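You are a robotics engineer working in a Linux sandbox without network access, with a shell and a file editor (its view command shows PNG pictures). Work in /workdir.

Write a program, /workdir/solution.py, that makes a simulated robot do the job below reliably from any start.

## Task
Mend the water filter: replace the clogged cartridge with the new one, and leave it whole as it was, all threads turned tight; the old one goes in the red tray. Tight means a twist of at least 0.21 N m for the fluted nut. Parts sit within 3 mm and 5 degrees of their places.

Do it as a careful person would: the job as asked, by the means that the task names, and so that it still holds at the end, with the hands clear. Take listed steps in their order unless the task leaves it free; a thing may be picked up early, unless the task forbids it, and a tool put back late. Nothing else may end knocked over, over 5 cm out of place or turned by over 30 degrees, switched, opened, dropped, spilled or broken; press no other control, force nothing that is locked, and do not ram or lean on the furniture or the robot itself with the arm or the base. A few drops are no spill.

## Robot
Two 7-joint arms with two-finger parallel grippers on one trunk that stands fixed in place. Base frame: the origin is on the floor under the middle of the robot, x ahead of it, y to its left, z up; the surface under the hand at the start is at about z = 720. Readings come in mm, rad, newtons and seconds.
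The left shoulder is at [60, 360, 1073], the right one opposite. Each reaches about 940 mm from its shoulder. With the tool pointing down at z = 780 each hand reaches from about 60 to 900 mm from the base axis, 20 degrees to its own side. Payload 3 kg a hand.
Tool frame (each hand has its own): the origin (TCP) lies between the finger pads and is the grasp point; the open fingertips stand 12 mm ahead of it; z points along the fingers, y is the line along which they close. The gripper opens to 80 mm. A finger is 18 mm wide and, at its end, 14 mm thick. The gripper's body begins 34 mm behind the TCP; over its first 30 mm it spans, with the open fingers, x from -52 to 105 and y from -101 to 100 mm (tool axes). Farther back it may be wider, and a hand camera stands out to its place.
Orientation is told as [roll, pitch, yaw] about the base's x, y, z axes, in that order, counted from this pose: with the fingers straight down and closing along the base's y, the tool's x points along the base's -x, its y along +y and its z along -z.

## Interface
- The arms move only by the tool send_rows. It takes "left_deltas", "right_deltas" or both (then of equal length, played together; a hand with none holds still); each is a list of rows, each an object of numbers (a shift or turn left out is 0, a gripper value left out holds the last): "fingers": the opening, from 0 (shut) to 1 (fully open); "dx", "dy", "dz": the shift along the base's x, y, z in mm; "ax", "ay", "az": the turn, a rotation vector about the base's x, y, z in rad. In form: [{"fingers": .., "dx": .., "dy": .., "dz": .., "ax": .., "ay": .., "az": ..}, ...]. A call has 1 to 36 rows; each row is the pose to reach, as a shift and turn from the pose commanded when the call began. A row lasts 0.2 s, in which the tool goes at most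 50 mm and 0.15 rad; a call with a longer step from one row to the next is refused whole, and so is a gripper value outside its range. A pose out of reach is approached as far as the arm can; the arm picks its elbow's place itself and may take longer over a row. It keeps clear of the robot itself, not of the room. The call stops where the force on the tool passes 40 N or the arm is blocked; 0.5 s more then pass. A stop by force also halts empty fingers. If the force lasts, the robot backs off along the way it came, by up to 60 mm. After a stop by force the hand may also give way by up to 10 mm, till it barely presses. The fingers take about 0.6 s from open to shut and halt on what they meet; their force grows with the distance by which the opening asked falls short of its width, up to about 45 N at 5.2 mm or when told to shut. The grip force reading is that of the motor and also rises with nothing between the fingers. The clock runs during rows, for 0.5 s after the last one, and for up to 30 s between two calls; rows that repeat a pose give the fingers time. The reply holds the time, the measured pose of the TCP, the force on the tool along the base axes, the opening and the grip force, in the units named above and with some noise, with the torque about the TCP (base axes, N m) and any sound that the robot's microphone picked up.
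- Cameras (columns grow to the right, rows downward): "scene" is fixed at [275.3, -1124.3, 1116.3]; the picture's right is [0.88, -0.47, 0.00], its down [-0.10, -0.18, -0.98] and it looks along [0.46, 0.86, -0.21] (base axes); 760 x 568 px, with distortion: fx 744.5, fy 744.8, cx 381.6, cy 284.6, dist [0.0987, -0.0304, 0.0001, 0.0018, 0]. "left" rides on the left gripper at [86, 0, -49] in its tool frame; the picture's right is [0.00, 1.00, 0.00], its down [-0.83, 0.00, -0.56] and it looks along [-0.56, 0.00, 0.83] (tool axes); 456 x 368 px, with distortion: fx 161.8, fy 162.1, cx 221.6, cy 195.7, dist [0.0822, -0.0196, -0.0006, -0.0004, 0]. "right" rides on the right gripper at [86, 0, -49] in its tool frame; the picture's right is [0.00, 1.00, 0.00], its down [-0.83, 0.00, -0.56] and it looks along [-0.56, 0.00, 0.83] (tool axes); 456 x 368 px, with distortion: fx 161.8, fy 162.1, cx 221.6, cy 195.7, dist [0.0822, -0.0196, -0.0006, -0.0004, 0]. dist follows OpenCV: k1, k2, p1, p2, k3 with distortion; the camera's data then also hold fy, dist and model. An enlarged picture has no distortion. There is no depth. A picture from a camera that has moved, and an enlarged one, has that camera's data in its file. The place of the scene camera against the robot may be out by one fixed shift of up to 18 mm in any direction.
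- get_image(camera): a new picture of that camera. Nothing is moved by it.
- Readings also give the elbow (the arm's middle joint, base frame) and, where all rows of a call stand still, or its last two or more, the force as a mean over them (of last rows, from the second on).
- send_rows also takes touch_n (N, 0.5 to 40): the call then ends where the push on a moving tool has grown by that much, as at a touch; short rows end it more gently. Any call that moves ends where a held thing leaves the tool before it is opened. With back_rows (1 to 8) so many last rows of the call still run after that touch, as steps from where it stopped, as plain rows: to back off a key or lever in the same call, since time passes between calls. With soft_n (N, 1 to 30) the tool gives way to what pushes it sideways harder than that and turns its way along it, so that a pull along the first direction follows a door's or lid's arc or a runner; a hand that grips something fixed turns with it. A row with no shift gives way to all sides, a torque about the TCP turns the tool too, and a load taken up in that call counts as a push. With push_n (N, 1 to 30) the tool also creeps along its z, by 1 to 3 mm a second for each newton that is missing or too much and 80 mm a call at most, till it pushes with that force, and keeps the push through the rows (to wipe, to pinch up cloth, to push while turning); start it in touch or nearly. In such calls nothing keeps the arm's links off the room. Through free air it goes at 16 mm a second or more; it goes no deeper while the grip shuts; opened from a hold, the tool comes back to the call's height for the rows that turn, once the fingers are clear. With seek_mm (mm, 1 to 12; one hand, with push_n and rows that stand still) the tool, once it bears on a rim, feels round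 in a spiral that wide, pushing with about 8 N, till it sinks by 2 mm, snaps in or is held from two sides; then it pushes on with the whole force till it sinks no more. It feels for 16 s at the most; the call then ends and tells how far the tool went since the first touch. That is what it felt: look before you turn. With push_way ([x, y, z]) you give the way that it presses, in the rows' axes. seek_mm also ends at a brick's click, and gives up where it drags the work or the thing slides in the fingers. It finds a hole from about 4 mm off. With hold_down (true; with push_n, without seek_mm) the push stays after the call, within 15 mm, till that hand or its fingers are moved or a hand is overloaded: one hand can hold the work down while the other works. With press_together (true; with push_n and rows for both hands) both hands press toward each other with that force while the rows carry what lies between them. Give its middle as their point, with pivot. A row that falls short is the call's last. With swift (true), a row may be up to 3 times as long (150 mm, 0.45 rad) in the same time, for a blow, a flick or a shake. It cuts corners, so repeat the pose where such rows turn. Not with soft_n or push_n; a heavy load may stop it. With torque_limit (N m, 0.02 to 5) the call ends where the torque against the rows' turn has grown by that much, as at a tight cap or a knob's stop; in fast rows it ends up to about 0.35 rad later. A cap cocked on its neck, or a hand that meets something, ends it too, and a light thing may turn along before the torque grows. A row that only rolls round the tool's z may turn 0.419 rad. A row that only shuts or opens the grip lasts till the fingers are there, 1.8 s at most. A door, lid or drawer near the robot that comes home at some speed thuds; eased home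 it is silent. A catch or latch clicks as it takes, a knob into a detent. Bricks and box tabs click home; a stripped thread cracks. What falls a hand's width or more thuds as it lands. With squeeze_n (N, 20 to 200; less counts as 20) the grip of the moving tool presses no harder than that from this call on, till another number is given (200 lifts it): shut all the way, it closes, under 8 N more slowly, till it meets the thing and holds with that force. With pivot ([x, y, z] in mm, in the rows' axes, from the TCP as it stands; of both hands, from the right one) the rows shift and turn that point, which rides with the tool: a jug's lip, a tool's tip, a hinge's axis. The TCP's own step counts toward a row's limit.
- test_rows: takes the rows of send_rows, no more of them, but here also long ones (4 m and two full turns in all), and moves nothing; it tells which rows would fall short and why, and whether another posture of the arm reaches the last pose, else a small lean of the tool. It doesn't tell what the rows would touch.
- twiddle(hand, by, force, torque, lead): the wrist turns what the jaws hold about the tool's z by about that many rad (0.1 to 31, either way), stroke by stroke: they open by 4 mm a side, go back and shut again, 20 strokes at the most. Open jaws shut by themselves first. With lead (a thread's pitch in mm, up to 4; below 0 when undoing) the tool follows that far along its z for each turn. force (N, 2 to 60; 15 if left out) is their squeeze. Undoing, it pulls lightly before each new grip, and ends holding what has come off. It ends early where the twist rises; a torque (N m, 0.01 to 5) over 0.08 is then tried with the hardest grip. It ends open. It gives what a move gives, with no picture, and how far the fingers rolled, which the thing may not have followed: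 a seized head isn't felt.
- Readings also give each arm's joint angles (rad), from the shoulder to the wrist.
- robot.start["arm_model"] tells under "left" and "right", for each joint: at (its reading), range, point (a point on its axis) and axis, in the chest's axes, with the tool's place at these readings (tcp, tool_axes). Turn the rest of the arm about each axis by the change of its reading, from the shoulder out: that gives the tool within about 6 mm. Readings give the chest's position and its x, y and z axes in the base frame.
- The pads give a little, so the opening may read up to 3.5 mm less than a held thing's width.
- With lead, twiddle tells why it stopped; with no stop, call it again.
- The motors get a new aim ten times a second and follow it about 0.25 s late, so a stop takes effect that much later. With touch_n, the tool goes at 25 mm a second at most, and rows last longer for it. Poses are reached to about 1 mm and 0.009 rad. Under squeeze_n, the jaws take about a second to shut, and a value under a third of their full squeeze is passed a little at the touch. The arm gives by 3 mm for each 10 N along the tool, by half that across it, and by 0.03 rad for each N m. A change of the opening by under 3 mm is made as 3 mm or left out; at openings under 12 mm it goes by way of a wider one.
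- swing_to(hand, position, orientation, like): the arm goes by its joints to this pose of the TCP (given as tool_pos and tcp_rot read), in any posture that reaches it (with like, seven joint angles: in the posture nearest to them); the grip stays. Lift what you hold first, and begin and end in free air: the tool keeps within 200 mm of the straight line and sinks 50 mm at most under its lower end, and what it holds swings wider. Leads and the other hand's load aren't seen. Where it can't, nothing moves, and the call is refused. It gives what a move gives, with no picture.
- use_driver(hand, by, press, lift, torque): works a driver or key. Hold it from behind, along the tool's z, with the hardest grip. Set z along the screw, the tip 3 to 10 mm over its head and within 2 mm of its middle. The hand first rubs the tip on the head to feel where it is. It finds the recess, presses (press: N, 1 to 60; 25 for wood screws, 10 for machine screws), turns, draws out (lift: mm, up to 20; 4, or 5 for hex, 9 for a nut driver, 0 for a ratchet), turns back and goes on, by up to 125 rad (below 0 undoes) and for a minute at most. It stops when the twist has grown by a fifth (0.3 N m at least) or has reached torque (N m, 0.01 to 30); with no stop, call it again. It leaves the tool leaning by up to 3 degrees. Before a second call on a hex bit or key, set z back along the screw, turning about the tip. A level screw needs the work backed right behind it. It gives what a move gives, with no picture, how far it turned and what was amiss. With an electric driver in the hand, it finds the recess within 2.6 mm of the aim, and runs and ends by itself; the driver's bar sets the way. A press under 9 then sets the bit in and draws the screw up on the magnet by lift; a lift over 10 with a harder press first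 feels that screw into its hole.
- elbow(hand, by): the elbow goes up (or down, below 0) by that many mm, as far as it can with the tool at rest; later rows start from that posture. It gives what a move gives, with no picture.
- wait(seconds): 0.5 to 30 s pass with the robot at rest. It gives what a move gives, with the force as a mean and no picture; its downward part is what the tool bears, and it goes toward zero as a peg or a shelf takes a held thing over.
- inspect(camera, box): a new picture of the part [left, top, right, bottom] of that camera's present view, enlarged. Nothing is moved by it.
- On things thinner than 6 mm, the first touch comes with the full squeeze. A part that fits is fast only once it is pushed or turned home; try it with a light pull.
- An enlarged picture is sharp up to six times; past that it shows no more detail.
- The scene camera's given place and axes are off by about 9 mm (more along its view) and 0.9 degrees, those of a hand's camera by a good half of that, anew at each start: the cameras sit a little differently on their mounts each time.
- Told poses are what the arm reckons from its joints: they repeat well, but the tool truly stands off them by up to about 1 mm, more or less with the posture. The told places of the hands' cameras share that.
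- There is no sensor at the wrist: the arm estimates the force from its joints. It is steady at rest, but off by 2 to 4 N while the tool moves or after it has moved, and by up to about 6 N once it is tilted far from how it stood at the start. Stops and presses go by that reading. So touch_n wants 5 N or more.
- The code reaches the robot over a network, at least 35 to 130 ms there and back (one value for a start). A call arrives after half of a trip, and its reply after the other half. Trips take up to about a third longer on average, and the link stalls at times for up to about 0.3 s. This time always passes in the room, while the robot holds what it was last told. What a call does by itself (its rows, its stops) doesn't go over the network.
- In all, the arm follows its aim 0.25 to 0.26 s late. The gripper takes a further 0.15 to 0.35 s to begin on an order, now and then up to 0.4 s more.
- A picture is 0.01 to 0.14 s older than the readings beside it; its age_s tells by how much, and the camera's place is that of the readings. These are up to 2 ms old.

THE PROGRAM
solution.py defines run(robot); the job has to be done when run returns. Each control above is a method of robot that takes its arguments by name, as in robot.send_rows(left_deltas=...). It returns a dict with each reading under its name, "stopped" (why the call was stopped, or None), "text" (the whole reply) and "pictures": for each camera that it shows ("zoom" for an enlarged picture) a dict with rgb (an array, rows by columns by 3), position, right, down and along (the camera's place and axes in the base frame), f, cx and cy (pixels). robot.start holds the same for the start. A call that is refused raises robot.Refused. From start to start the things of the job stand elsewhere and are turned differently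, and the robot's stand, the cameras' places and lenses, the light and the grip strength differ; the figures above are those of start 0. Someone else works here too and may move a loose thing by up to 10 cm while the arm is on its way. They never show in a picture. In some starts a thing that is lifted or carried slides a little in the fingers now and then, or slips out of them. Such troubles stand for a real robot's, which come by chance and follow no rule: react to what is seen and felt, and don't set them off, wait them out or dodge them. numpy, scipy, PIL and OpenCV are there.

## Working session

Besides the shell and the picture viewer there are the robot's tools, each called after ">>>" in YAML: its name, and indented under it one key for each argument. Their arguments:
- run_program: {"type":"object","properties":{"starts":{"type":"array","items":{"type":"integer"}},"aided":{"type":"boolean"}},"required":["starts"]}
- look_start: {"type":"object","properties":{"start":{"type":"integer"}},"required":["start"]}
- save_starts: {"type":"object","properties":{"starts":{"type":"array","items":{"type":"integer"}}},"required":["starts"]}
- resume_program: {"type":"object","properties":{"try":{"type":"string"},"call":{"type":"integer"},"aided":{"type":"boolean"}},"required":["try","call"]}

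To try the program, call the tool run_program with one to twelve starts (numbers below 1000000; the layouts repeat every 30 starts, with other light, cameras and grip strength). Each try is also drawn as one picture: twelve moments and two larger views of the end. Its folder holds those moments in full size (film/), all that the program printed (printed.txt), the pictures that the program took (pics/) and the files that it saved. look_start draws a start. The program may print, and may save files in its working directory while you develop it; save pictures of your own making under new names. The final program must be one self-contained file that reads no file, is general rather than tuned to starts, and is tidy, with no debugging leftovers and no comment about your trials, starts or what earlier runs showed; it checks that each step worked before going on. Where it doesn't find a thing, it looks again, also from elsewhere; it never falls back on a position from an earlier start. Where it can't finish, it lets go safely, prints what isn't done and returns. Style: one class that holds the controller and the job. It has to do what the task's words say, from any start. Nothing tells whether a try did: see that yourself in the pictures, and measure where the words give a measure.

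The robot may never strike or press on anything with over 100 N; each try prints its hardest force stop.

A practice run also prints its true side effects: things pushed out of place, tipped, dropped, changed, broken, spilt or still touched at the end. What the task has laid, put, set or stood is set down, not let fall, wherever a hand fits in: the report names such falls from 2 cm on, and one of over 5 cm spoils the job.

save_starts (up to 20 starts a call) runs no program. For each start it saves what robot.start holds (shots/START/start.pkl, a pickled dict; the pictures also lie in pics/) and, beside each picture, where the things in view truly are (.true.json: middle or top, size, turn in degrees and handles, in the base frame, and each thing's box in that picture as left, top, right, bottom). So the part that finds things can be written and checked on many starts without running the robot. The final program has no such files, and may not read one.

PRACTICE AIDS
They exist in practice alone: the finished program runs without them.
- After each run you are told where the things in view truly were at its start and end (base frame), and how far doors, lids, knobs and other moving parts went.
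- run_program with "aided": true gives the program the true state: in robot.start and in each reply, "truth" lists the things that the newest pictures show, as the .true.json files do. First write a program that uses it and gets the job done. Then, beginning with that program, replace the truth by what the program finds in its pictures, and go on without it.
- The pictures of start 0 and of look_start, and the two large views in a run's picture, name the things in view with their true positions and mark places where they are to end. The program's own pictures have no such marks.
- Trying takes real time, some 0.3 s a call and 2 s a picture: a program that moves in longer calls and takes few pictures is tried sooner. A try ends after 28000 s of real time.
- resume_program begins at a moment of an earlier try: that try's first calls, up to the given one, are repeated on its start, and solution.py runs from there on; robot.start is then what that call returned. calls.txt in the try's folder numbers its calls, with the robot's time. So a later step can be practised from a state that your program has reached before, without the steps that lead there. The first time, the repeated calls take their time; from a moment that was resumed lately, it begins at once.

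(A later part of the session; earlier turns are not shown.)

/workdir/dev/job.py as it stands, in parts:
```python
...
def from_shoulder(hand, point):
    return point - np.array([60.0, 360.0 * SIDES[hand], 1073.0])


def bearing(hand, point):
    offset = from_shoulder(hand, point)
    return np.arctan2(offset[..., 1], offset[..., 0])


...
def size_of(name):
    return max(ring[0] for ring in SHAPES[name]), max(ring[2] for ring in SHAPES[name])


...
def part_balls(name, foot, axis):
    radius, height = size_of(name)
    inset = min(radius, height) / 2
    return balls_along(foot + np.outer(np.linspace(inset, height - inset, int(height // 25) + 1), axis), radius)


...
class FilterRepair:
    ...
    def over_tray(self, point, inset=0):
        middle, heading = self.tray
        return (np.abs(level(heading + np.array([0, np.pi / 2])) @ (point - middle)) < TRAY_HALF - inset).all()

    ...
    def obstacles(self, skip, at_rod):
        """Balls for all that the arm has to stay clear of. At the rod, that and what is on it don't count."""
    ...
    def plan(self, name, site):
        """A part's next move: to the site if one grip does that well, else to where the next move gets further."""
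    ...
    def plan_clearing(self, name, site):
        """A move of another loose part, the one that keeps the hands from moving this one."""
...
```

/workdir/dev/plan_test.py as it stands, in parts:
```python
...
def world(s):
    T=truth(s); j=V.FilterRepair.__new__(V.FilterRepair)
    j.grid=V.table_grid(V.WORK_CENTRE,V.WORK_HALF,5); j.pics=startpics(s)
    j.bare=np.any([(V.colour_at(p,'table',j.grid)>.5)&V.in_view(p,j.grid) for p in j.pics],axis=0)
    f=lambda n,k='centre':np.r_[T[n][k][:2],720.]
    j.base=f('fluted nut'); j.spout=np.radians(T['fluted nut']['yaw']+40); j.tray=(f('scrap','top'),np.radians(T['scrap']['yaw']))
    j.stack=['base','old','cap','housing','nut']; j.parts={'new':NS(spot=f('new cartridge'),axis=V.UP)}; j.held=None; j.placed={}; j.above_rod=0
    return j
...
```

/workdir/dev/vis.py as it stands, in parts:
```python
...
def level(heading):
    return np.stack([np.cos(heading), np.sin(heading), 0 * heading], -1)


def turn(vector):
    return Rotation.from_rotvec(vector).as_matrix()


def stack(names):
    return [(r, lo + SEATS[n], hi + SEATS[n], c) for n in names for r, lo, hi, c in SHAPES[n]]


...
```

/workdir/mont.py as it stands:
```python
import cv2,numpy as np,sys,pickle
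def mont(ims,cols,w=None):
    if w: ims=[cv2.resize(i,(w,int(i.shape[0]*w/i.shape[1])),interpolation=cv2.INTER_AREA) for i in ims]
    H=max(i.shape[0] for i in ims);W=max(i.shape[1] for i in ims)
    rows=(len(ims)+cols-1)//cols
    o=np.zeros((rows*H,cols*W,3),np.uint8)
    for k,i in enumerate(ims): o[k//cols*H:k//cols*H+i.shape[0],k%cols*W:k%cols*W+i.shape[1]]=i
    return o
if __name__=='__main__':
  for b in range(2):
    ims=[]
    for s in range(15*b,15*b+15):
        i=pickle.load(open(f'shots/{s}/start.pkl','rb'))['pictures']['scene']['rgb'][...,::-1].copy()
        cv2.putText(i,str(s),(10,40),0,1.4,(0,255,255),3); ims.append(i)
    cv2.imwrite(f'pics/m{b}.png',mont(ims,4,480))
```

```bash
cd /workdir; sed -n 1010,1509p solution.py
```

```text
                    if self.identify(name, point):
                        return True
        return False

    def gauge_load(self):
        """Measures how the part sits in the fingers."""
        held, hand = self.held, self.held.grip.hand
        radius, height = size_of(held.name)
        tcp, tool = self.pose(hand)
        foot, axis = tcp + tool @ held.foot, tool @ held.axis
        pic = self.look(hand, foot + height / 2 * axis, np.hypot(radius, height / 2) + 8, mask_load=False)
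        fit = fit_load(pic, SHAPES[held.name], foot, axis)
        if fit.score > 0.55:
            held.foot, held.axis = (fit.foot - pic.tcp) @ pic.tool, fit.axis @ pic.tool

    # ---- Planning ----

    def known_balls(self, skip):
        """Balls that stand for the rod, what is on it, and the loose parts but one."""
        balls = [balls_along(self.base + np.outer([40, 75, 110, 135, 158], UP), 7),
                 balls_along(self.base + 25 * level(np.radians(np.arange(0, 360, 45))) + 27 * UP, 12)]
        balls += [part_balls(name, self.base + SEATS[name] * UP, UP) for name in self.stack[1:]]
        if skip in CARTRIDGES:
            balls.append(self.base_balls())
        balls += [part_balls(name, part.spot + foot_offset(name, part.axis), part.axis)
                  for name, part in self.parts.items() if name != skip]
        return np.vstack(balls)

    def base_balls(self):
        rim = self.base + 50 * level(np.radians(np.arange(0, 360, 24))) + 12 * UP
        inlet = self.base + 80 * level(self.spout + INLET_ANGLE) + 11 * UP
        return np.vstack([balls_along(rim, 17), np.r_[inlet, 10], balls_along(spout_points(self.base, self.spout), 7)])

    def in_tray(self, offsets):
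        middle, heading = self.tray
        return middle + np.array(offsets) @ level(heading + np.array([0, np.pi / 2]))

    def obstacles(self, skip, at_rod):
        """Balls for all that the arm has to stay clear of. At the rod, that and what is on it don't count."""
        rim = [(x, y) for x in np.linspace(-72, 72, 9) for y in (-52, 52)]
        rim += [(x, y) for x in (-72, 72) for y in np.linspace(-34, 34, 5)]
        known = self.known_balls(skip)
        if at_rod:
            known = known[np.linalg.norm((known[:, :3] - self.base)[:, :2], axis=1) > 1]
        return np.vstack([known, self.base_balls(), balls_along(self.in_tray(rim) + 23 * UP, 8)])

    def margins(self, hand, name, spots, axis, angles, at_rod=False, hold=None):
        """The reach and room (mm, 30 at most) left to a hand that holds a part at each of the spots."""
        offset, width = grip_point(name, axis, angles[0], hold)
        tcp, opening = beside(hand, spots, offset), opening_for(name, width)
        outer, inner = np.minimum(arm_posture(hand, tcp, angles[0])[2:],
                                  arm_posture(hand, tcp + (CRUISE - spots[:, 2:]) * UP, angles[0])[2:])
        floor = 15 * (offset[2] - hand_hang(angles, opening))
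        margins = np.minimum(np.minimum(3 * (outer - 3), inner), min(floor, 30))
        open_ = margins > 0
        if open_.any():
            room = arm_room(hand, tcp[open_], angles, opening, self.obstacles(name, at_rod)).min(1)
            margins[open_] = np.minimum(margins[open_], room)
        return margins

    def grips(self, name, part):
        """The ways to take a part as it rests that a hand has reach and room for."""
        on_rod = name in self.stack
        for hand in SIDES:
            axis = part.axis @ turn(bearing(hand, part.spot) * UP)
            for start, ends, then, hold, strain in ways_to_take(hand, name, axis, on_rod):
                if fits_in_hand(name, axis, start, hold):
                    margin = self.margins(hand, name, part.spot[None], axis, start, on_rod, hold)[0]
                    if margin > 0:
                        yield SimpleNamespace(hand=hand, start=np.array(start), ends=ends, axis=then, hold=hold,
                                              margin=margin, strain=strain + 3 * abs(start[1]))

    def final_spots(self, name, site):
        """Where a part may end on the rod or in the tray, and how good each place is."""
        if site == "rod":
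            return self.base[None] + SEATS[name] * UP, np.zeros(1)
        shifts = list(itertools.product((-34, -17, 0, 17, 34), (-14, 0, 14)))
        return self.in_tray(shifts) + TRAY_FLOOR * UP, -0.25 * np.linalg.norm(shifts, axis=1)

    def parking_spots(self, name, axis):
        """Bare places for a part, and how good each is: roomy, near, and out of the cartridges' way."""
        radius, height = size_of(name)
        bare = cv2.morphologyEx(self.bare.astype(np.uint8), cv2.MORPH_CLOSE, np.ones((3, 3)))
        space = 5 * cv2.distanceTransform(np.pad(bare, 1), cv2.DIST_L2, 3)[1:-1, 1:-1][::3, ::3].ravel()
        spots, balls = self.grid[::3, ::3].reshape(-1, 3), self.obstacles(name, False)
        space = np.minimum(space, (np.linalg.norm(spots[:, None, :2] - balls[:, :2], axis=2) - balls[:, 3]).min(1))
        space -= radius if abs(axis[2]) > UPRIGHT else max(radius, GRIPS[name].balance)
        distance = np.linalg.norm(spots - self.base, axis=1)
        usable = (space > 8) & (distance < 700)
        spots, worth = spots[usable], (0.5 * np.minimum(space, 60) - 0.04 * distance)[usable]
        if name not in CARTRIDGES and self.placed.get("new") != "rod":
            places = [self.base + SEATS["old"] * UP] + [self.parts[n].spot for n in CARTRIDGES if n in self.parts]
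            angles, room = np.radians([45, 0]), np.full(len(spots), 30.0)
            tops = np.c_[spots, np.zeros(len(spots))] + part_balls(name, np.zeros(3), UP)[-1]
            for hand, place in itertools.product(SIDES, places):
                tcp = beside(hand, place[None], grip_point("new", UP, angles[0])[0])
                if arm_posture(hand, tcp, angles[0])[2] > 0:
                    room = np.minimum(room, arm_room(hand, tcp, angles, 62, tops)[0])
            worth += room
        return spots, worth

    def onward(self, hand, name, spots, axis):
        """The margin of the move that would follow if a part were set down at each of the spots."""
        settings, best = GRIPS[name], np.full(len(spots), -1.0)
        if axis[2] > UPRIGHT:
            site = "tray" if name == "old" else "rod"
            for taker, pitch in itertools.product(SIDES, np.radians(settings.table if name == "old" else settings.rod)):
                there = self.margins(taker, name, self.final_spots(name, site)[0], UP, (pitch, 0), site == "rod").max()
                if there > 0:
                    best = np.maximum(best, np.minimum(there, self.margins(taker, name, spots, UP, (pitch, 0))))
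        elif abs(axis[1]) < 0.1 and axis[0] > 0.5:
            for pitch in np.radians(settings.stood) - swing_up(name, axis):
                best = np.maximum(best, self.margins(hand, name, spots, axis, (pitch, 0), hold=settings.end))
        return best

    def moves_to(self, name, grip, site, spots, worth, ends):
        """For each of the hand's angles, the best spot at which to put down a part that is held with this grip."""
        usual = np.radians(GRIPS[name].rod[0]) if site == "rod" or name in self.stack else 0
        for end in ends:
            margins = self.margins(grip.hand, name, spots, grip.axis, end, site == "rod", grip.hold)
            if (margins > 0).any():
                strain = 20 * abs(end[0] - usual) + 3 * abs(end[1]) + grip.strain
                merits = np.where(margins > 0, worth + comfort(margins) + comfort(grip.margin) - strain, -np.inf)
                k = merits.argmax()
                yield SimpleNamespace(name=name, grip=grip, site=site, spot=spots[k], angles=np.array(end),
                                      merit=merits[k], margin=min(margins[k], grip.margin))

    def direct_moves(self, name, site, grips):
        """Moves straight to the rod or the tray; an upside-down part goes to the other hand first."""
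        for grip in grips:
            if grip.axis[2] < -UPRIGHT:
                yield SimpleNamespace(name=name, grip=grip, site="hand", margin=grip.margin,
                                      merit=comfort(grip.margin) - 20 * grip.start[0])
            elif grip.axis[2] > UPRIGHT:
                ends = [end for end in grip.ends if site == "tray"
                        or (end[1] == 0 and round(np.degrees(end[0])) in GRIPS[name].rod)]
                yield from self.moves_to(name, grip, site, *self.final_spots(name, site), ends)

    def table_moves(self, name, grips):
        """Moves to the table, each with the margin of the move that could follow it."""
        prospects = {}
        for grip in grips:
            key = (grip.hand, *np.round(grip.axis, 2))
            if key not in prospects:
                spots, worth = self.parking_spots(name, grip.axis)
                onward = self.onward(grip.hand, name, spots, grip.axis)
                far = np.maximum(np.hypot(*from_shoulder(grip.hand, spots).T[:2]) - 680, 0)
                prospects[key] = spots, worth - 0.1 * far + np.where(onward > 0, 300 + comfort(onward), 0)
            spots, worth = prospects[key]
            yield from self.moves_to(name, grip, "table", spots, worth + 400 * grip.axis[2], grip.ends)

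    def plan(self, name, site):
        """A part's next move: to the site if one grip does that well, else to where the next move gets further."""
        if self.held:
            grips = [self.held.grip]
        else:
            part = self.parts.get(name) or SimpleNamespace(spot=self.base + SEATS[name] * UP, axis=UP)
            ranked = sorted(self.grips(name, part), key=lambda grip: comfort(grip.margin) - grip.strain)
            grips = list({(grip.hand, grip.start[0], tuple(grip.ends)): grip for grip in ranked}.values())
        direct = best_of(self.direct_moves(name, site, grips)) if site != "table" else None
        if direct and direct.margin >= 8:
            return direct
        detour = best_of(self.table_moves(name, grips))
        if not detour:
            return direct
        onward = self.onward(detour.grip.hand, name, detour.spot[None], detour.grip.axis)[0]
        if direct:
            return detour if min(detour.margin, onward) > direct.margin + 4 else direct
        standing = name in self.parts and self.parts[name].axis[2] > UPRIGHT
        return None if standing and site != "table" and onward <= 0 else detour

    def plan_clearing(self, name, site):
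        """A move of another loose part, the one that keeps the hands from moving this one."""
        for other in [other for other in self.parts if other != name and not self.held]:
            part = self.parts.pop(other)
            freed = self.plan(name, site)
            self.parts[other] = part
            move = freed and self.plan(other, "table")
            if move:
                return move
        return None

    # ---- Handling ----

    def note_load(self, name, grip, width, foot, axis, planned_axis):
        """Notes where the part sits in the frame of the hand that has just gripped it."""
        position, tool = self.pose(grip.hand)
        self.held = SimpleNamespace(name=name, grip=grip, width=width, foot=(foot - position) @ tool,
                                    axis=axis @ tool, planned_axis=planned_axis)

    def has_load(self):
        return abs(self.gap(self.held.grip.hand) - self.held.width) < 6

    def check_load(self):
        if not self.has_load():
            raise RuntimeError(f"the {LABELS[self.held.name]} is not in the fingers")

    def reach_for(self, name, hand, angles, hold=None):
        """Looks at a part and brings the open fingers round it. Returns its foot, axis and width."""
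        if name in self.stack:
            base = self.view_rod(hand, angles)
            foot = self.sight_on_seat(hand, name)
            if foot is None:
                foot = self.sight_on_rod(hand, name)
            if foot is None:
                self.stack.remove(name)
                self.lost = name
                raise RuntimeError(f"the {LABELS[name]} is not on the rod")
            part = SimpleNamespace(spot=foot, axis=UP)
            top = max(base[2] + ROD_TOP, self.top_of(name, part))
        else:
            self.sight_part(hand, name, angles)
            part = self.parts[name]
            top = self.top_of(name, part)
        offset, width = grip_point(name, part.axis @ turn(bearing(hand, part.spot) * UP), angles[0], hold)
        tcp = beside(hand, part.spot, offset)
        self.move(hand, np.r_[tcp[:2], max(top + 22, tcp[2] + 10)], angles, 80, opening_for(name, width), within=0.4)
        on_shoulder = name == "cap" and part.axis[2] > UPRIGHT
        if self.feel_down(hand, tcp, 4 * on_shoulder, speed=12 if on_shoulder else 25) > 2:
            raise RuntimeError(f"the hand met something over the {LABELS[name]}")
        if on_shoulder:
            self.move(hand, np.r_[tcp[:2], self.pose(hand)[0][2] + 1], speed=10)
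        return part.spot + foot_offset(name, part.axis), part.axis, width

    def take(self, name, grip):
        """Grips a part, unscrewing it if need be, and lifts it clear."""
        hand = grip.hand
        foot, axis, width = self.reach_for(name, hand, grip.start, grip.hold)
        offset = foot - self.pose(hand)[0]
        self.placed.pop(name, None)
        if name == "nut" and name in self.stack:
            self.unscrew(hand)
        else:
            self.set_fingers(hand, 0, squeeze_n=30)
        position = self.pose(hand)[0]
        planned = np.sign(axis[2]) * UP if abs(axis[2]) > UPRIGHT else axis
        self.note_load(name, grip, width, position + offset, axis, planned @ tool_at(hand, position, grip.start))
        self.parts.pop(name, None)
        if name in self.stack:
            self.stack.remove(name)
            self.above_rod = 0.0
        self.check_load()
        self.rise(hand, position[2] + 10, speed=15)
        self.rise(hand, self.cruise_height(hand, grip.start), speed=70)
        self.check_load()

    def unscrew(self, hand):
        for _ in range(5):
            reply = self.call("twiddle", hand=hand, by=-31, force=25, torque=1.0, lead=-THREAD_PITCH)
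            if "come off" in (reply["stopped"] or "") or self.gap(hand) < 10:
                return
        raise RuntimeError("the nut did not come off")

    def run_down(self, hand):
        """Turns the nut down its thread until it bears on the housing."""
        self.reach_for("nut", hand, np.zeros(2))
        for _ in range(4):
            if self.call("twiddle", hand=hand, by=31, force=20, torque=0.18, lead=THREAD_PITCH)["stopped"]:
                return self.let_go(hand, opening_for("nut", GRIPS["nut"].width), self.base[2] + ROD_TOP + 10)
        raise RuntimeError("the nut did not run down its thread")

    def tighten(self, hand):
        """Gives the nut its last twist, bearing down on it so that the filter doesn't turn along."""
        rows = [{"az": -0.02 * k} for k in range(1, 37)]
        for _ in range(4):
            self.reach_for("nut", hand, np.zeros(2))
            self.set_fingers(hand, 0, squeeze_n=200)
            self.call("send_rows", **{f"{hand}_deltas": [{"dz": -1.5, "az": -0.005}, {"dz": -3.0, "az": -0.01}]})
            stopped = self.call("send_rows", **{f"{hand}_deltas": rows}, torque_limit=TIGHTENING_TORQUE)["stopped"]
            self.let_go(hand, opening_for("nut", GRIPS["nut"].width), self.base[2] + ROD_TOP + 5)
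            if "torque" in (stopped or ""):
                return
        raise RuntimeError("the nut did not become tight")

    def hand_over(self, move):
        """Turns an upside-down part over: the other hand takes it from the far side, with its fingers crosswise."""
        giver = move.grip.hand
        taker = OTHER[giver]
        for hand in (giver, taker):
            self.park(hand)
        homes = {hand: (*self.pose(hand), self.reading[f"{hand}_joint angles"]) for hand in (taker, giver)}
        try:
            for hand, (spin, joints) in FACING.items():
                tool = turn([-SIDES[hand] * np.pi / 2, 0, 0]) @ attitude(0.0, 0.0, spin)
                if hand == giver:
                    tool = tool @ turn(np.cross(self.held.axis, UP))
                self.swing(hand, HANDOVER + [0, 45 * SIDES[hand], 0], tool, joints)
            self.pass_load(giver, taker)
        finally:
            for hand, home in homes.items():
                if not self.carries(hand):
                    self.set_fingers(hand, 70)
                self.glide(hand, self.pose(hand)[0] + [0, 60 * SIDES[hand], 0], speed=50)
                self.swing(hand, *home)
        self.check_load()

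    def pass_load(self, giver, taker):
        """With the hands face to face, the taker closes on the part before the giver lets go."""
        self.check_load()
        (position, tool), name = self.pose(giver), self.held.name
        foot, axis = position + tool @ self.held.foot, tool @ self.held.axis
        offset, width = grip_point(name, UP, 0.0)
        goal = foot + offset[2] * axis
        self.move(taker, goal + 25 * axis, speed=50, opening=opening_for(name, width), within=0.5)
        self.glide(taker, goal - 4 * (name == "cap") * axis, speed=10, touch_n=6)
        if (self.pose(taker)[0] - goal) @ axis > 2:
            raise RuntimeError(f"the {taker} hand met something at the {LABELS[name]}")
        self.set_fingers(taker, 0, squeeze_n=30)
        if abs(self.gap(taker) - width) > 6:
            raise RuntimeError(f"the {taker} hand did not get hold of the {LABELS[name]}")
        self.set_fingers(giver, 70)
        grip = SimpleNamespace(hand=taker, start=np.zeros(2), ends=[(0.0, 0.0)], axis=UP, hold=None,
                               margin=30, strain=0)
        self.note_load(name, grip, width, foot, axis, -UP)

    def let_go(self, hand, opening, top):
        """Opens the fingers and draws them up past the height top."""
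        self.set_fingers(hand, opening)
        self.held = None
        self.rise(hand, top + 22, speed=50)

    def set_down(self, move):
        """Sets the held part down on the table or in the tray."""
        name, hand, spot = move.name, move.grip.hand, move.spot
        over = beside(hand, spot, grip_point(name, move.grip.axis, move.angles[0], move.grip.hold)[0]) + 45 * UP
        self.travel(hand, over, move.angles)
        self.check_load()
        if move.site == "tray":
            pic, ring = self.look(hand), spot + 28 * level(np.radians(np.arange(0, 360, 10)))
            if (colour_at(pic, "red", ring)[in_view(pic, ring)] < 0.5).sum() > 0.3 * len(ring):
                raise RuntimeError("the tray is not where it was")
        self.gauge_load()
        position = self.pose(hand)[0]
        tool = self.tool_for(hand, position, move.angles)
        tcp = np.r_[position[:2], spot[2] + depth_below(name, tool @ self.held.axis) - tool[2] @ self.held.foot]
        self.move(hand, tcp + 12 * UP, move.angles, speed=50)
        height = self.feel_down(hand, tcp, 7)
        self.check_load()
        if height > 8:
            raise RuntimeError(f"something is in the way of the {LABELS[name]}")
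        self.note(name, tcp + tool @ self.held.foot, turn(bearing(hand, position) * UP) @ move.grip.axis)
        self.let_go(hand, opening_for(name, self.held.width), self.top_of(name, self.parts[name]))
        self.sight_part(hand, name, move.angles)

    def slide_down(self, hand, goal):
        """Lowers a part along the rod; where it catches, it feels for the way on. Returns whether it got there."""
        for force in (7, 12, 20):
            self.glide(hand, goal - 4 * UP, speed=15, touch_n=force)
            self.check_load()
            if self.pose(hand)[0][2] > goal[2] + 2:
                self.call("send_rows", **{f"{hand}_deltas": [{}] * 2}, push_n=8, seek_mm=3, push_way=[0, 0, -1])
            position = self.pose(hand)[0]
            if position[2] < goal[2] + 2:
                return True
            goal = np.r_[position[:2], goal[2]]
        return False

    def thread_on(self, move):
        """Lowers the held part over the rod onto its seat; the nut is screwed on."""
        name, hand, angles = move.name, move.grip.hand, move.angles
        seat = THREAD_START if name == "nut" else SEATS[name]
        for _ in range(3):
            aside = beside(hand, self.base, (-25 - 50 * np.sin(angles[0]), -95 * SIDES[hand], 0))
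            self.travel(hand, np.r_[aside[:2], self.cruise_height(hand, angles)], angles)
            self.check_load()
            base = self.sight_base(hand)
            self.gauge_load()
            tcp = base + seat * UP - self.tool_for(hand, base, angles) @ self.held.foot
            entry = tcp + (ROD_TOP - seat) * UP
            self.move(hand, entry + 13 * UP, angles, speed=100)
            self.move(hand, entry + 8 * UP, angles, speed=30, within=0.3)
            if self.slide_down(hand, tcp):
                break
            self.rise(hand, entry[2] + 13, speed=30)
        else:
            raise RuntimeError(f"the {LABELS[name]} does not go over the rod")
        self.stack.append(name)
        self.let_go(hand, opening_for(name, self.held.width), base[2] + ROD_TOP + 10)
        if name == "nut":
            self.run_down(hand)
            self.tighten(hand)
        base = self.view_rod(hand, angles)
        foot = self.sight_on_seat(hand, name)
        if foot is None or abs(foot[2] - base[2] - SEATS[name]) > 2.2:
            raise RuntimeError(f"the {LABELS[name]} is not on its seat")

    # ---- The job ----

    def get_clear(self):
        """After a setback: keeps a part that is still held, opens empty fingers, and lifts the hand."""
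        hand = self.working
        if self.held and not self.has_load():
            self.lost, self.held = self.held.name, None
            self.above_rod = min(size_of(self.lost)[1], 85)
        if hand:
            if not self.carries(hand):
                self.set_fingers(hand, min(80, max(self.gap(hand) + 10, 50)))
            self.rise(hand, self.cruise_height(hand, self.angles(hand)), speed=50)

    def take_stock(self):
        """Checks the filter and every loose part that has a known place."""
        with contextlib.suppress(*SETBACKS):
            self.find_base()
        if self.lost:
            self.search_rod(self.lost)
            self.lost = None
        for name, part in list(self.parts.items()):
            hand = self.nearer_hand(part.spot)
            if np.hypot(*from_shoulder(hand, part.spot)[:2]) < 880:
                with contextlib.suppress(*SETBACKS):
                    self.sight_part(hand, name, np.zeros(2), close=False)
            if name not in self.parts:
                self.placed.pop(name, None)

    def lies_at(self, name, site):
        return name in self.parts and (site == "table" or site == "tray" and self.over_tray(self.parts[name].spot, 15))

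    def advance(self, name, site):
        """One move that brings a part nearer to the rod, the table or the tray."""
        if self.held and self.held.name != name:
            name, site = self.held.name, "table"
        missing = [other for other in LABELS if other not in self.stack + list(self.parts) and not self.held]
        for other in missing:
            if not self.search_table(other) and other == name:
                self.lost = name
                raise RuntimeError(f"the {LABELS[name]} was not found")
        move = self.plan(name, site) or self.plan_clearing(name, site)
        if not move and self.lies_at(name, site):
            self.placed[name] = site
            return
        if not move:
            raise RuntimeError(f"no hand can move the {LABELS[name]}")
        if not self.held:
            self.take(move.name, move.grip)
        {"rod": self.thread_on, "hand": self.hand_over}.get(move.site, self.set_down)(move)
        if abs(move.grip.axis[2]) > UPRIGHT:
            self.placed[move.name] = move.site

    def prepare(self):
        """Finds the filter and the tray, and calibrates both hand cameras on the filter."""
        self.find_base()
        for hand in sorted(SIDES, key=lambda hand: hand != self.working):
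            if not self.mount_errors[hand].any():
                self.calibrate(hand)
        for view in OVERVIEWS:
            if self.tray is None:
                self.overview(view)
        if self.tray is None:
            raise RuntimeError("the red tray was not found")

    def persist(self, step, attempts):
        """Carries out a step; after a setback it takes stock and tries again."""
        for attempt in range(attempts):
            try:
                if attempt:
                    self.get_clear()
                    self.take_stock()
                return step()
            except SETBACKS as setback:
                last = setback
        raise last

    def bring(self, name, site):
        for _ in range(8):
            if self.placed.get(name) == site:
                return
            self.advance(name, site)
        raise RuntimeError(f"the {LABELS[name]} does not get to the {site}")

    def check_tray(self):
        """Looks whether the old cartridge still stands in the tray, and puts it there again if not."""
        self.take_stock()
        if not self.lies_at("old", "tray"):
            self.placed.pop("old", None)
        self.bring("old", "tray")

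    def withdraw(self):
        """Sets down what is still held and draws the hand back."""
        with contextlib.suppress(*SETBACKS):
            self.get_clear()
            self.persist(lambda: self.held and self.advance(self.held.name, "table"), 4)
        with contextlib.suppress(*SETBACKS):
            if self.working:
                self.park(self.working)

    def mend(self):
        try:
            self.persist(self.prepare, 3)
            for name, site in STEPS:
                self.persist(lambda: self.bring(name, site), 8)
            self.persist(self.check_tray, 3)
        except SETBACKS as setback:
            undone = [f"{LABELS[name]} to the {site}" for name, site in STEPS
                      if site != "table" and self.placed.get(name) != site]
            print(f"Stopped: {setback}. Not done: {', '.join(undone) or 'the last check'}.")
        self.withdraw()


def run(robot):
    FilterRepair(robot).mend()
```

```bash
cd /workdir/dev; ls; cat cov.py; echo ------; cat c122.py; echo ------; cat plan_test.py; echo ------; cat hook.py; echo -----; cat debug.py; cat /tmp/cfg.py; nproc
```

```text
base.py
basefit.py
bias.py
c122.py
c69.py
cal010.pkl
collect1.py
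cons.py
cov.py
debug.py
dimfit.py
dims.py
drops.py
e1.py
e2.py
e3.py
e4.py
e5.py
e6.py
fb.py
g1.py
g2.py
g3.py
g4.py
ho.py
hook.py
hs.py
hs2.py
hs3.py
hs4.py
hs5.py
hs6.py
hs7.py
job.py
job_v1.py
job_v2.py
job_v3.py
job_v4.py
kin.py
nutfit.py
off.py
pk.py
plan_test.py
rect.py
show.py
sil.py
solution_017.py
solution_023.py
t1.py
t10.py
t11.py
t12.py
t2.py
t3.py
t4.py
t5.py
t6.py
t7.py
t8.py
t9.py
vis.py
vis2.py
vis_old.py
vis_v1.py
vis_v2.py
vis_v3.py
vis_v4.py
from plan_test import *
import pk
rng=np.random.default_rng(1)
sets={'0,15,28':[0,15,28],'0,5,10,16,28':[0,5,10,16,28],'+40':[0,5,10,16,28,40]}
j=world(2); j.stack=['base']; 
j.parts={'new':NS(spot=np.array([856.,206,720]),axis=V.level(np.radians(60)))}
for k,v in sets.items():
    pk.G['FALLEN_PITCHES']=v
    print(k,[(g.hand,np.degrees(g.start).round(),g.hold,round(g.margin,1)) for g in j.grips('new',j.parts['new'])])
for name in('new','housing','nut'):
  cnt={k:0 for k in sets}; n=0
  for s in range(0,30,3):
    j=world(s); j.stack=['base']
    for _ in range(25):
        r=rng.uniform(110,220); a=rng.uniform(0,7); spot=j.base+r*V.level(a)
        if not 520<spot[0]<900 or j.over_tray(spot,-50): continue
        ax=V.level(rng.uniform(0,7)); 
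        if name=='nut': ax=[V.UP,-V.UP,(ax+V.UP)/2**.5][rng.integers(3)]
        j.parts={name:NS(spot=spot,axis=ax)}; n+=1
        for k,v in sets.items():
            pk.G['FALLEN_PITCHES']=v
            cnt[k]+=any(True for g in j.grips(name,j.parts[name]))
  print(name,n,cnt)
------
from plan_test import *
j=world(2); j.stack=['base','new']; j.placed={'old':'tray','new':'rod'}
S=lambda x,y,z=720.:NS(spot=np.array([x,y,z]),axis=V.UP)
j.parts={'old':S(820,-201,724.),'nut':S(570,305),'housing':S(706,409),'cap':S(635,94)}
print('spout',np.degrees(j.spout))
for sp in (np.degrees(j.spout),-100,-115,-120):
    j.spout=np.radians(sp)
    m=j.plan('cap','rod'); print(sp,m and (m.name,m.site,m.grip.hand,np.degrees(m.grip.start),m.margin))
    for h in V.SIDES:
        print(h,[int(j.margins(h,'cap',j.parts['cap'].spot[None],V.UP,(0,np.radians(V.SIDES[h]*s)))[0]) for s in range(-180,101,20)], 'rod',j.margins(h,'cap',j.final_spots('cap','rod')[0],V.UP,(0,0),True))
------
from pk import *
from kin import truth
from scipy.spatial.transform import Rotation as Rot
def startpics(s):
    d=pickle.load(open(f'/workdir/shots/{s}/start.pkl','rb')); o=[]
    for h in('left','right'):
        p=dict(d['pictures'][h]); K=np.array([[p['f'],0,p['cx']],[0,p['fy'],p['cy']],[0,0,1]]); K2=K.copy(); K2[1,1]=p['f']
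        p['rgb']=cv2.undistort(p['rgb'],K,p['dist'],None,K2)
        o.append(V.make_picture(p,np.array(d[h+'_tool_pos']),Rot.from_euler('xyz',d[h+'_tcp_rot']).as_matrix()@V.FINGERS_DOWN,V.hand_boxes(80),np.zeros(6),None)); o[-1].tint=V.table_tint(o[-1])
    return o
def world(s):
    T=truth(s); j=V.FilterRepair.__new__(V.FilterRepair)
    j.grid=V.table_grid(V.WORK_CENTRE,V.WORK_HALF,5); j.pics=startpics(s)
    j.bare=np.any([(V.colour_at(p,'table',j.grid)>.5)&V.in_view(p,j.grid) for p in j.pics],axis=0)
    f=lambda n,k='centre':np.r_[T[n][k][:2],720.]
    j.base=f('fluted nut'); j.spout=np.radians(T['fluted nut']['yaw']+40); j.tray=(f('scrap','top'),np.radians(T['scrap']['yaw']))
    j.stack=['base','old','cap','housing','nut']; j.parts={'new':NS(spot=f('new cartridge'),axis=V.UP)}; j.held=None; j.placed={}; j.above_rod=0
    return j
def step(j,name,site,out):
    for _ in range(6):
        m=j.plan(name,site)
        if not m: raise RuntimeError('none '+name)
        g=m.grip
        j.stack=[n for n in j.stack if n!=name]; j.parts.pop(name,None)
        if m.site=='rod': j.stack.append(name)
        else: j.parts[name]=NS(spot=m.spot,axis=V.turn(V.bearing(g.hand,m.spot)*V.UP)@g.axis)
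        mm=j.margins(g.hand,name,m.spot[None],g.axis,m.angles,m.site=='rod')[0]
        d=np.degrees(np.r_[g.start,m.angles]).round().astype(int)
        out.append(f"{name[:3]}>{m.site[:2]}:{g.hand[0].upper()}{d[0]}"+(f"s{d[1]}" if d[1] else '')+(f">{d[2]}" if d[2]!=d[0] else '')+(f"e{d[3]}" if d[3] else '')+(f"m{min(g.margin,mm):.0f}" if min(g.margin,mm)<20 else ''))
        if g.axis[2]>.9:
            j.placed[name]=m.site
            if m.site==site: return
    raise RuntimeError('loop')
if __name__=='__main__':
  for s in range(30):
    j=world(s); out=[]; t=time.time(); feet=j.grid.reshape(-1,3)
    sc=np.max([V.disc_score(p,feet) for p in j.pics],axis=0); far=np.linalg.norm(feet-j.base,axis=1)>60
    out.append(f"disc {sc[~far].max():.2f}/{sc[far].max():.2f} {np.linalg.norm(feet[(sc*~far).argmax()]-j.base):.0f}")
    try:
      for name,site in V.STEPS: step(j,name,site,out)
    except RuntimeError as e: out.append('FAIL '+str(e))
    print(s,' '.join(out),round(time.time()-t,1),flush=True)
------


import os as _os, random as _random
_START = int(_os.getcwd().split("start")[-1])
_R = _random.Random(_START * 7 + _SEED)
_inner = FilterRepair.call
_count = {}
_made = []


def _hook_call(self, control, **k):
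    key = next((a for a in k if a.endswith("_deltas")), None)
    if control == "send_rows" and self.held and key.startswith(self.held.grip.hand) and "touch_n" not in k:
        rows = k[key]
        last = rows[-1]
        if np.linalg.norm([last.get(a, 0) for a in ("dx", "dy", "dz")]) > 30 and self.has_load():
            tag = (self.held.name, "on" if self.placed.get("old") == "tray" else "off")
            _count[tag] = _count.get(tag, 0) + 1
            spec = _DROPS.get(_START, {}).get(tag)
            if _START not in _DROPS and len(_made) < _MAX and _R.random() < _RATE:
                spec = (_count[tag], _R.random())
            if spec and spec[0] == _count[tag]:
                _made.append(1)
                n = max(1, int(spec[1] * len(rows)))
                rows = [dict(r) for r in rows[:n + 2]]
                rows[max(0, n - 2)]["fingers"] = min(1, (self.held.width + 12) / 80)
                rows += [dict(rows[-1], fingers=min(1, (self.held.width + 12) / 80))] * 2
                _inner(self, control, **{key: rows[:36]})
                r = _inner(self, control, **{key: [{"fingers": 0.0}] * 2})
                _log("   FORCED DROP", tag, spec, r[key[:-7] + "_tool_pos"], r[key[:-7] + "_finger_gap"])
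                print("forced", tag)
                r = dict(r, stopped="the held thing left the tool")
                return r
    return _inner(self, control, **k)


FilterRepair.call = _hook_call
_gauge = FilterRepair.gauge_load


def _hook_gauge(self):
    _gauge(self)
    bias = _BIAS.get(_START)
    if bias and self.placed.get("old") == "tray":
        self.held.foot = self.held.foot + np.array([bias[0], bias[1], 0]) @ self.pose(self.held.grip.hand)[1]


FilterRepair.gauge_load = _hook_gauge


_reach, _setdown, _sightb = FilterRepair.reach_for, FilterRepair.set_down, FilterRepair.sight_base
_seat = FilterRepair.sight_on_seat
_moved = {}


def _due(kind):
    _moved[kind] = _moved.get(kind, 0) + 1
    spec = _MOVES.get(_START, {}).get(kind)
    if spec and spec[0] == _moved[kind]:
        _log("   FORCED MOVE", kind, spec)
        print("moved", kind)
        return np.array([*spec[1], 0.0])


def _hook_sightb(self, hand):
    d = _due("base_before")
    if d is not None:
        self.base = self.base + d
    r = _sightb(self, hand)
    d = _due("base_after")
    if d is not None:
        self.base, r = self.base + d, r + d
    return r


def _hook_seat(self, hand, name):
    r = _seat(self, hand, name)
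    d = _due("seat_after")
    if d is not None:
        self.base, r = self.base + d, r + d
    return r


def _hook_setdown(self, move):
    if move.site == "tray":
        d = _due("tray")
        if d is not None:
            self.tray, move.spot = (self.tray[0] + d, self.tray[1]), move.spot + d
    return _setdown(self, move)


FilterRepair.sight_base, FilterRepair.sight_on_seat, FilterRepair.set_down = _hook_sightb, _hook_seat, _hook_setdown
-----


import pickle as _pickle, time as _time, traceback as _tb
np.set_printoptions(precision=1, suppress=True, linewidth=200)
_LOG = open("log.txt", "w", buffering=1)
_S = SimpleNamespace(job=None, n=0, truth={})
_NAMES = {"nut": "fluted nut", "cap": "sealing cap", "housing": "clear filter housing", "old": "clogged cartridge", "new": "new cartridge"}


def _log(*a):
    print(f"[{_S.job.reading.get('clock', 0):.0f}s #{_S.n}]" if _S.job else "", *a, file=_LOG)


def _short(v):
    if isinstance(v, SimpleNamespace):
        return "{" + " ".join(f"{k}={_short(x)}" for k, x in vars(v).items() if k not in ("rgb", "tone", "edges", "clear", "colours", "ends")) + "}"
    if isinstance(v, (float, np.floating)):
        return f"{v:.2f}"
    if isinstance(v, np.ndarray) and v.size <= 6:
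        return "[" + " ".join(f"{x:.2f}" if abs(x) < 4 else f"{x:.1f}" for x in v.ravel()) + "]"
    if isinstance(v, np.ndarray):
        return f"<{v.shape}>"
    if isinstance(v, (list, tuple)):
        return "(" + ",".join(_short(x) for x in v[:8]) + ")"
    return str(v)


def _wrap(name):
    f = getattr(FilterRepair, name, None)
    if f is None:
        return

    def g(self, *a, **k):
        quiet = name in ("plan", "feel_down", "gauge_load", "slide_down")
        if not quiet:
            _log(name, _short(a))
        try:
            r = f(self, *a, **k)
        except RuntimeError as e:
            if not getattr(e, "seen", 0):
                e.seen = 1
                _log("!!", name, e)
                _S.said = getattr(_S, "said", []) + [str(e)[:40]]
                if _S.said.count(str(e)[:40]) <= 2:
                    print(f"#{_S.n} {name}: {'LEFT TOOL' if 'left the tool' in str(e) else str(e)[:130]}")
            raise
        if quiet:
            _log(name, _short(a[1:] if name == "candidates" else a), "->", _short(r), _short(self.held) if name == "gauge_load" else "")
        return r
    setattr(FilterRepair, name, g)


for _n in ("take", "set_down", "thread_on", "plan", "search_rod", "search_table", "calibrate", "feel_down", "gauge_load", "bring", "identify", "tighten", "take_stock", "find_base", "get_clear", "sight_part", "withdraw", "slide_down", "hand_over", "pass_load", "plan_clearing", "check_tray", "swing"):
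    _wrap(_n)
_call = FilterRepair.call


def _dbg_call(self, control, **k):
    _S.job = self
    r = _call(self, control, **k)
    _S.n += 1
    for t in r.get("truth") or []:
        if "centre" in t and control in ("inspect", "get_image"):
            old = _S.truth.get(t["name"])
            new = (t["centre"], t["tilt"], t["yaw"])
            if old is None or np.abs(np.subtract(old[0], new[0])).max() > 0.5 or abs(old[1] - new[1]) > 0.5 or abs(old[2] - new[2]) > 2:
                _log("   truth", t["name"], *new)
            _S.truth[t["name"]] = new
    h = k.get("hand") or ("left" if "left_deltas" in k else "right")
    if control == "twiddle" or r.get("stopped") or "seek_mm" in k:
        _log("  ", control, {a: b for a, b in k.items() if "deltas" not in a}, "STOP", r.get("stopped"), "pos", r[h + "_tool_pos"], "F", r[h + "_ft_force"], "T", r[h + "_ft_torque"], "gap", r[h + "_finger_gap"],
             [l for l in r["text"].split("\n") if l.startswith(("fingers rolled", "strokes", "sound", "micro", "heard"))])
    extra = [l for l in r["text"].split("\n") if not l.strip().startswith(("left", "right", "clock", "chest", "stop", "fingers rolled", "strokes")) and not l.startswith("stops so far")]
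    if extra and control not in ("inspect", "get_image"):
        _log("   text", extra)
    if control == "send_rows":
        q = r[h + "_joint angles"]
        if abs(abs(q[4]) - 1.7) > 0.25 and abs(q[4]) > 0.5 or q[5] < -0.56 or abs(q[2]) > 0.6:
            _log("   posture", h, q, r[h + "_tool_pos"], r[h + "_elbow"])
    return r


FilterRepair.call = _dbg_call
_fit, _solve, _look = fit_shape, solve_mount, FilterRepair.look


def _dbg_look(self, *a, **k):
    pic = _look(self, *a, **k)
    pic.n = _S.n
    _pickle.dump({k: v for k, v in vars(pic).items() if k not in ("tone", "edges", "clear")} | {"truth": dict(_S.truth)}, open(f"p{_S.n:03d}.pkl", "wb"))
    return pic


FilterRepair.look = _dbg_look


def fit_shape(pic, shape, foot, axis, shift, *a, **k):
    r = _fit(pic, shape, foot, axis, shift, *a, **k)
    if shift[0] != 25 and (shift[0] not in (7, 13) or r.score > 0.5):
        what = [n for n, s in SHAPES.items() if s is shape] or ["stack"]
        _log(f"   fit p{pic.n:03d}", what[-1], "foot", _short(r.foot), "d", _short(r.foot - foot), f"lean {np.degrees(np.arccos(min(1, r.axis[2]))):.1f} score {r.score:.2f}")
        im = cv2.resize(pic.rgb[..., ::-1], None, fx=1.5, fy=1.5, interpolation=cv2.INTER_CUBIC)
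        if r.score > 0:
            P, S, o, c, _ = edge_terms(pic, shape, r.foot, r.axis, 0.6)
            for u, oo, cc in zip(project(pic, P), o, c):
                cv2.circle(im, tuple(int(x) for x in (u + .5) * 1.5), 1, (0, 255, 0) if cc > .015 and abs(oo) < .4 else (0, 0, 255), -1)
        cv2.putText(im, f"{what[-1]} {r.score:.2f}", (4, 40), 0, 0.7, (0, 255, 255), 2)
        cv2.imwrite(f"f{pic.n:03d}.jpg", im)
    return r


def solve_mount(pics, shape, foot):
    r = _solve(pics, shape, foot)
    _log("   mount", _short(r[0][:3]), _short(np.degrees(r[0][3:])), "foot", _short(r[1]), _short(r[2]))
    return r


_run = run


def run(robot):
    try:
        _run(robot)
    except Exception:
        _log(_tb.format_exc())
        print(_tb.format_exc()[-300:])
    _log("END")
    import os
    _log(os.getcwd())

_SEED, _RATE, _MAX = 2, 0.2, 3
_BIAS = {}
_DROPS = {32: {("new", "on"): (2, 0.0085)}, 53: {("nut", "off"): (1, 0.88)}}
_MOVES = {}
2
```

```bash
cd /workdir/dev; cat pk.py; cat > cov2.py <<'EOF'
from plan_test import *
import copy, sys
def run_to(j,name,site):
    out=[]
    for _ in range(8):
        m=j.plan(name,site) or j.plan_clearing(name,site)
        if not m: return False,out
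        g=m.grip; n=m.name
        j.stack=[x for x in j.stack if x!=n]; j.parts.pop(n,None)
        if m.site=='rod': j.stack.append(n)
        else: j.parts[n]=NS(spot=m.spot,axis=V.turn(V.bearing(g.hand,m.spot)*V.UP)@g.axis)
        out.append(f"{n}>{m.site}:{g.hand[0]}{np.degrees(g.start).round()}m{m.margin:.0f}")
        if g.axis[2]>.9:
            j.placed[n]=m.site
            if m.site==site and n==name: return True,out
    return False,out
def fork(j):
    k=copy.copy(j); k.stack=list(j.stack); k.parts=dict(j.parts); k.placed=dict(j.placed); return k
def free(j,name,spot):
    r=V.size_of(name)[0]
    if not 500+r<spot[0]<1000 or abs(spot[1])>600: return False
    if j.over_tray(spot,-r-8): return False
    b=j.obstacles(name,False); mine=V.part_balls(name,spot,V.UP)
    return (np.linalg.norm(b[:,None,:3]-mine[:,:3],axis=2)-b[:,None,3]-mine[:,3]).min()>4
if __name__=='__main__':
  rng=np.random.default_rng(1); tot={}; bad=[]
  for s in range(int(sys.argv[1]),30,int(sys.argv[2])):
    j=world(s)
    for name,site in V.STEPS:
        if site=='rod':
            for _ in range(12):
                spot=j.parts[name].spot+rng.uniform(50,100)*V.level(rng.uniform(0,6.283))
                if not free(j,name,spot): continue
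                k=fork(j); k.parts[name]=NS(spot=spot,axis=V.UP)
                ok,out=run_to(k,name,site); t=tot.setdefault(name,[0,0]); t[0]+=1; t[1]+=not ok
                if not ok:
                    print(s,name,spot[:2].round(),'base',j.base[:2].round(),'spout',round(np.degrees(j.spout)),'reach',[int(np.hypot(*V.from_shoulder(h,spot)[:2])) for h in V.SIDES],out,flush=True)
                    bad.append((s,name,fork(j),spot))
        ok,out=run_to(j,name,site); assert ok
  print(tot)
EOF
(timeout 560 python cov2.py 0 2 > /tmp/c0.txt 2>&1 & timeout 560 python cov2.py 1 2 > /tmp/c1.txt 2>&1; wait); cat /tmp/c0.txt /tmp/c1.txt
```

```text
import sys,pickle,glob,json,time,numpy as np,cv2
sys.path[:0]=['/workdir','/workdir/dev']
from types import SimpleNamespace as NS
from mont import mont
G={}; exec(open('/workdir/dev/vis.py').read()+open('/workdir/dev/job.py').read(),G); V=NS(**G)
np.set_printoptions(precision=1,suppress=True,linewidth=200)
def load(f):
    d=pickle.load(open(f,'rb'))
    raw=dict(rgb=d['rgb'],f=d['f'],cx=d['centre'][0],cy=d['centre'][1],position=d['eye'],right=d['axes'][0],down=d['axes'][1],along=d['axes'][2])
    p=V.make_picture(raw,d['tcp'],d['tool'],d['boxes'],np.zeros(6),d.get('tint')); p.truth=d['truth']; return p
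def tints(run):
    ps=[load(f) for f in sorted(glob.glob(run+'/p*.pkl'))[:2]]
    return [V.table_tint(p) for p in ps],[p.tool.T@(p.told_eye-p.tcp) for p in ps]
def colours(p):
    m=V.colour_maps(p); im=np.zeros(p.rgb.shape,np.float32)
    for k,c in dict(table=(90,90,90),pale=(255,255,255),black=(0,255,0),blue=(255,80,0),brown=(0,160,255),red=(0,0,255)).items(): im+=m[k][...,None]*np.array(c)
    return np.clip(im,0,255).astype(np.uint8)*(p.clear>0)[...,None]
def overlay(p,shape,foot,axis):
    im=cv2.resize(p.rgb[...,::-1],None,fx=1.5,fy=1.5,interpolation=cv2.INTER_CUBIC)
    P,S,o,c,sc=V.edge_terms(p,shape,foot,axis,0.6)
    for u,oo,cc in zip(V.project(p,P),o,c): cv2.circle(im,tuple(int(x) for x in (u+.5)*1.5),1,(0,255,0) if cc>.015 and abs(oo)<.4 else (0,0,255),-1)
    cv2.putText(im,f"{sc:.2f}",(4,30),0,0.7,(0,255,255),2)
    return im
2 new [941. 199.] base [700. 248.] spout -107 reach [895, 1043] []
2 new [944. 232.] base [700. 248.] spout -107 reach [892, 1063] []
2 cap [612. 118.] base [700. 248.] spout -107 reach [603, 730] []
2 cap [639. 146.] base [700. 248.] spout -107 reach [617, 768] []
12 new [939.  30.] base [765. -92.] spout -91 reach [938, 962] []
12 new [940.  68.] base [765. -92.] spout -91 reach [927, 978] []
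12 new [901.   2.] base [765. -92.] spout -91 reach [913, 915] []
22 cap [759. 103.] base [804. 204.] spout -86 reach [745, 838] []
22 cap [761. 125.] base [804. 204.] spout -86 reach [738, 851] []
24 new [955. 226.] base [738.  26.] spout -13 reach [905, 1069] []
24 new [950. 176.] base [738.  26.] spout -13 reach [908, 1038] []
24 new [964. 227.] base [738.  26.] spout -13 reach [913, 1077] []
26 nut [644. -17.] base [728. -17.] spout -58 reach [695, 677] []
{'new': [169, 8], 'cap': [144, 4], 'housing': [166, 0], 'nut': [144, 1]}
1 new [981. 107.] base [715.  14.] spout -21 reach [955, 1032] []
1 new [963. 112.] base [715.  14.] spout -21 reach [936, 1019] []
1 new [985. 143.] base [715.  14.] spout -21 reach [950, 1053] []
1 new [925.  65.] base [715.  14.] spout -21 reach [913, 963] []
1 new [983. 121.] base [715.  14.] spout -21 reach [953, 1040] []
5 new [932. 197.] base [734. 177.] spout -66 reach [886, 1034] []
5 new [917. 173.] base [734. 177.] spout -66 reach [876, 1008] []
5 new [979. 253.] base [734. 177.] spout -66 reach [925, 1104] []
5 new [939. 189.] base [734. 177.] spout -66 reach [895, 1035] []
7 new [969.  81.] base [731. -60.] spout -35 reach [950, 1009] []
7 new [963.  60.] base [731. -60.] spout -35 reach [951, 995] []
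7 new [989.  45.] base [731. -60.] spout -35 reach [980, 1013] []
7 new [913.   5.] base [731. -60.] spout -35 reach [924, 927] []
7 new [938. 118.] base [731. -60.] spout -35 reach [910, 999] []
7 new [997. 104.] base [731. -60.] spout -35 reach [971, 1045] []
25 cap [ 705. -141.] base [757.   9.] spout -97 reach [816, 681] []
25 cap [703. -88.] base [757.   9.] spout -97 reach [783, 698] []
25 cap [706. -97.] base [757.   9.] spout -97 reach [791, 697] []
25 cap [709. -97.] base [757.   9.] spout -97 reach [794, 700] []
29 nut [683.  61.] base [668. 145.] spout -63 reach [691, 751] []
29 nut [681.  51.] base [668. 145.] spout -63 reach [693, 744] []
{'new': [172, 15], 'cap': [141, 4], 'housing': [144, 0], 'nut': [147, 2]}
```

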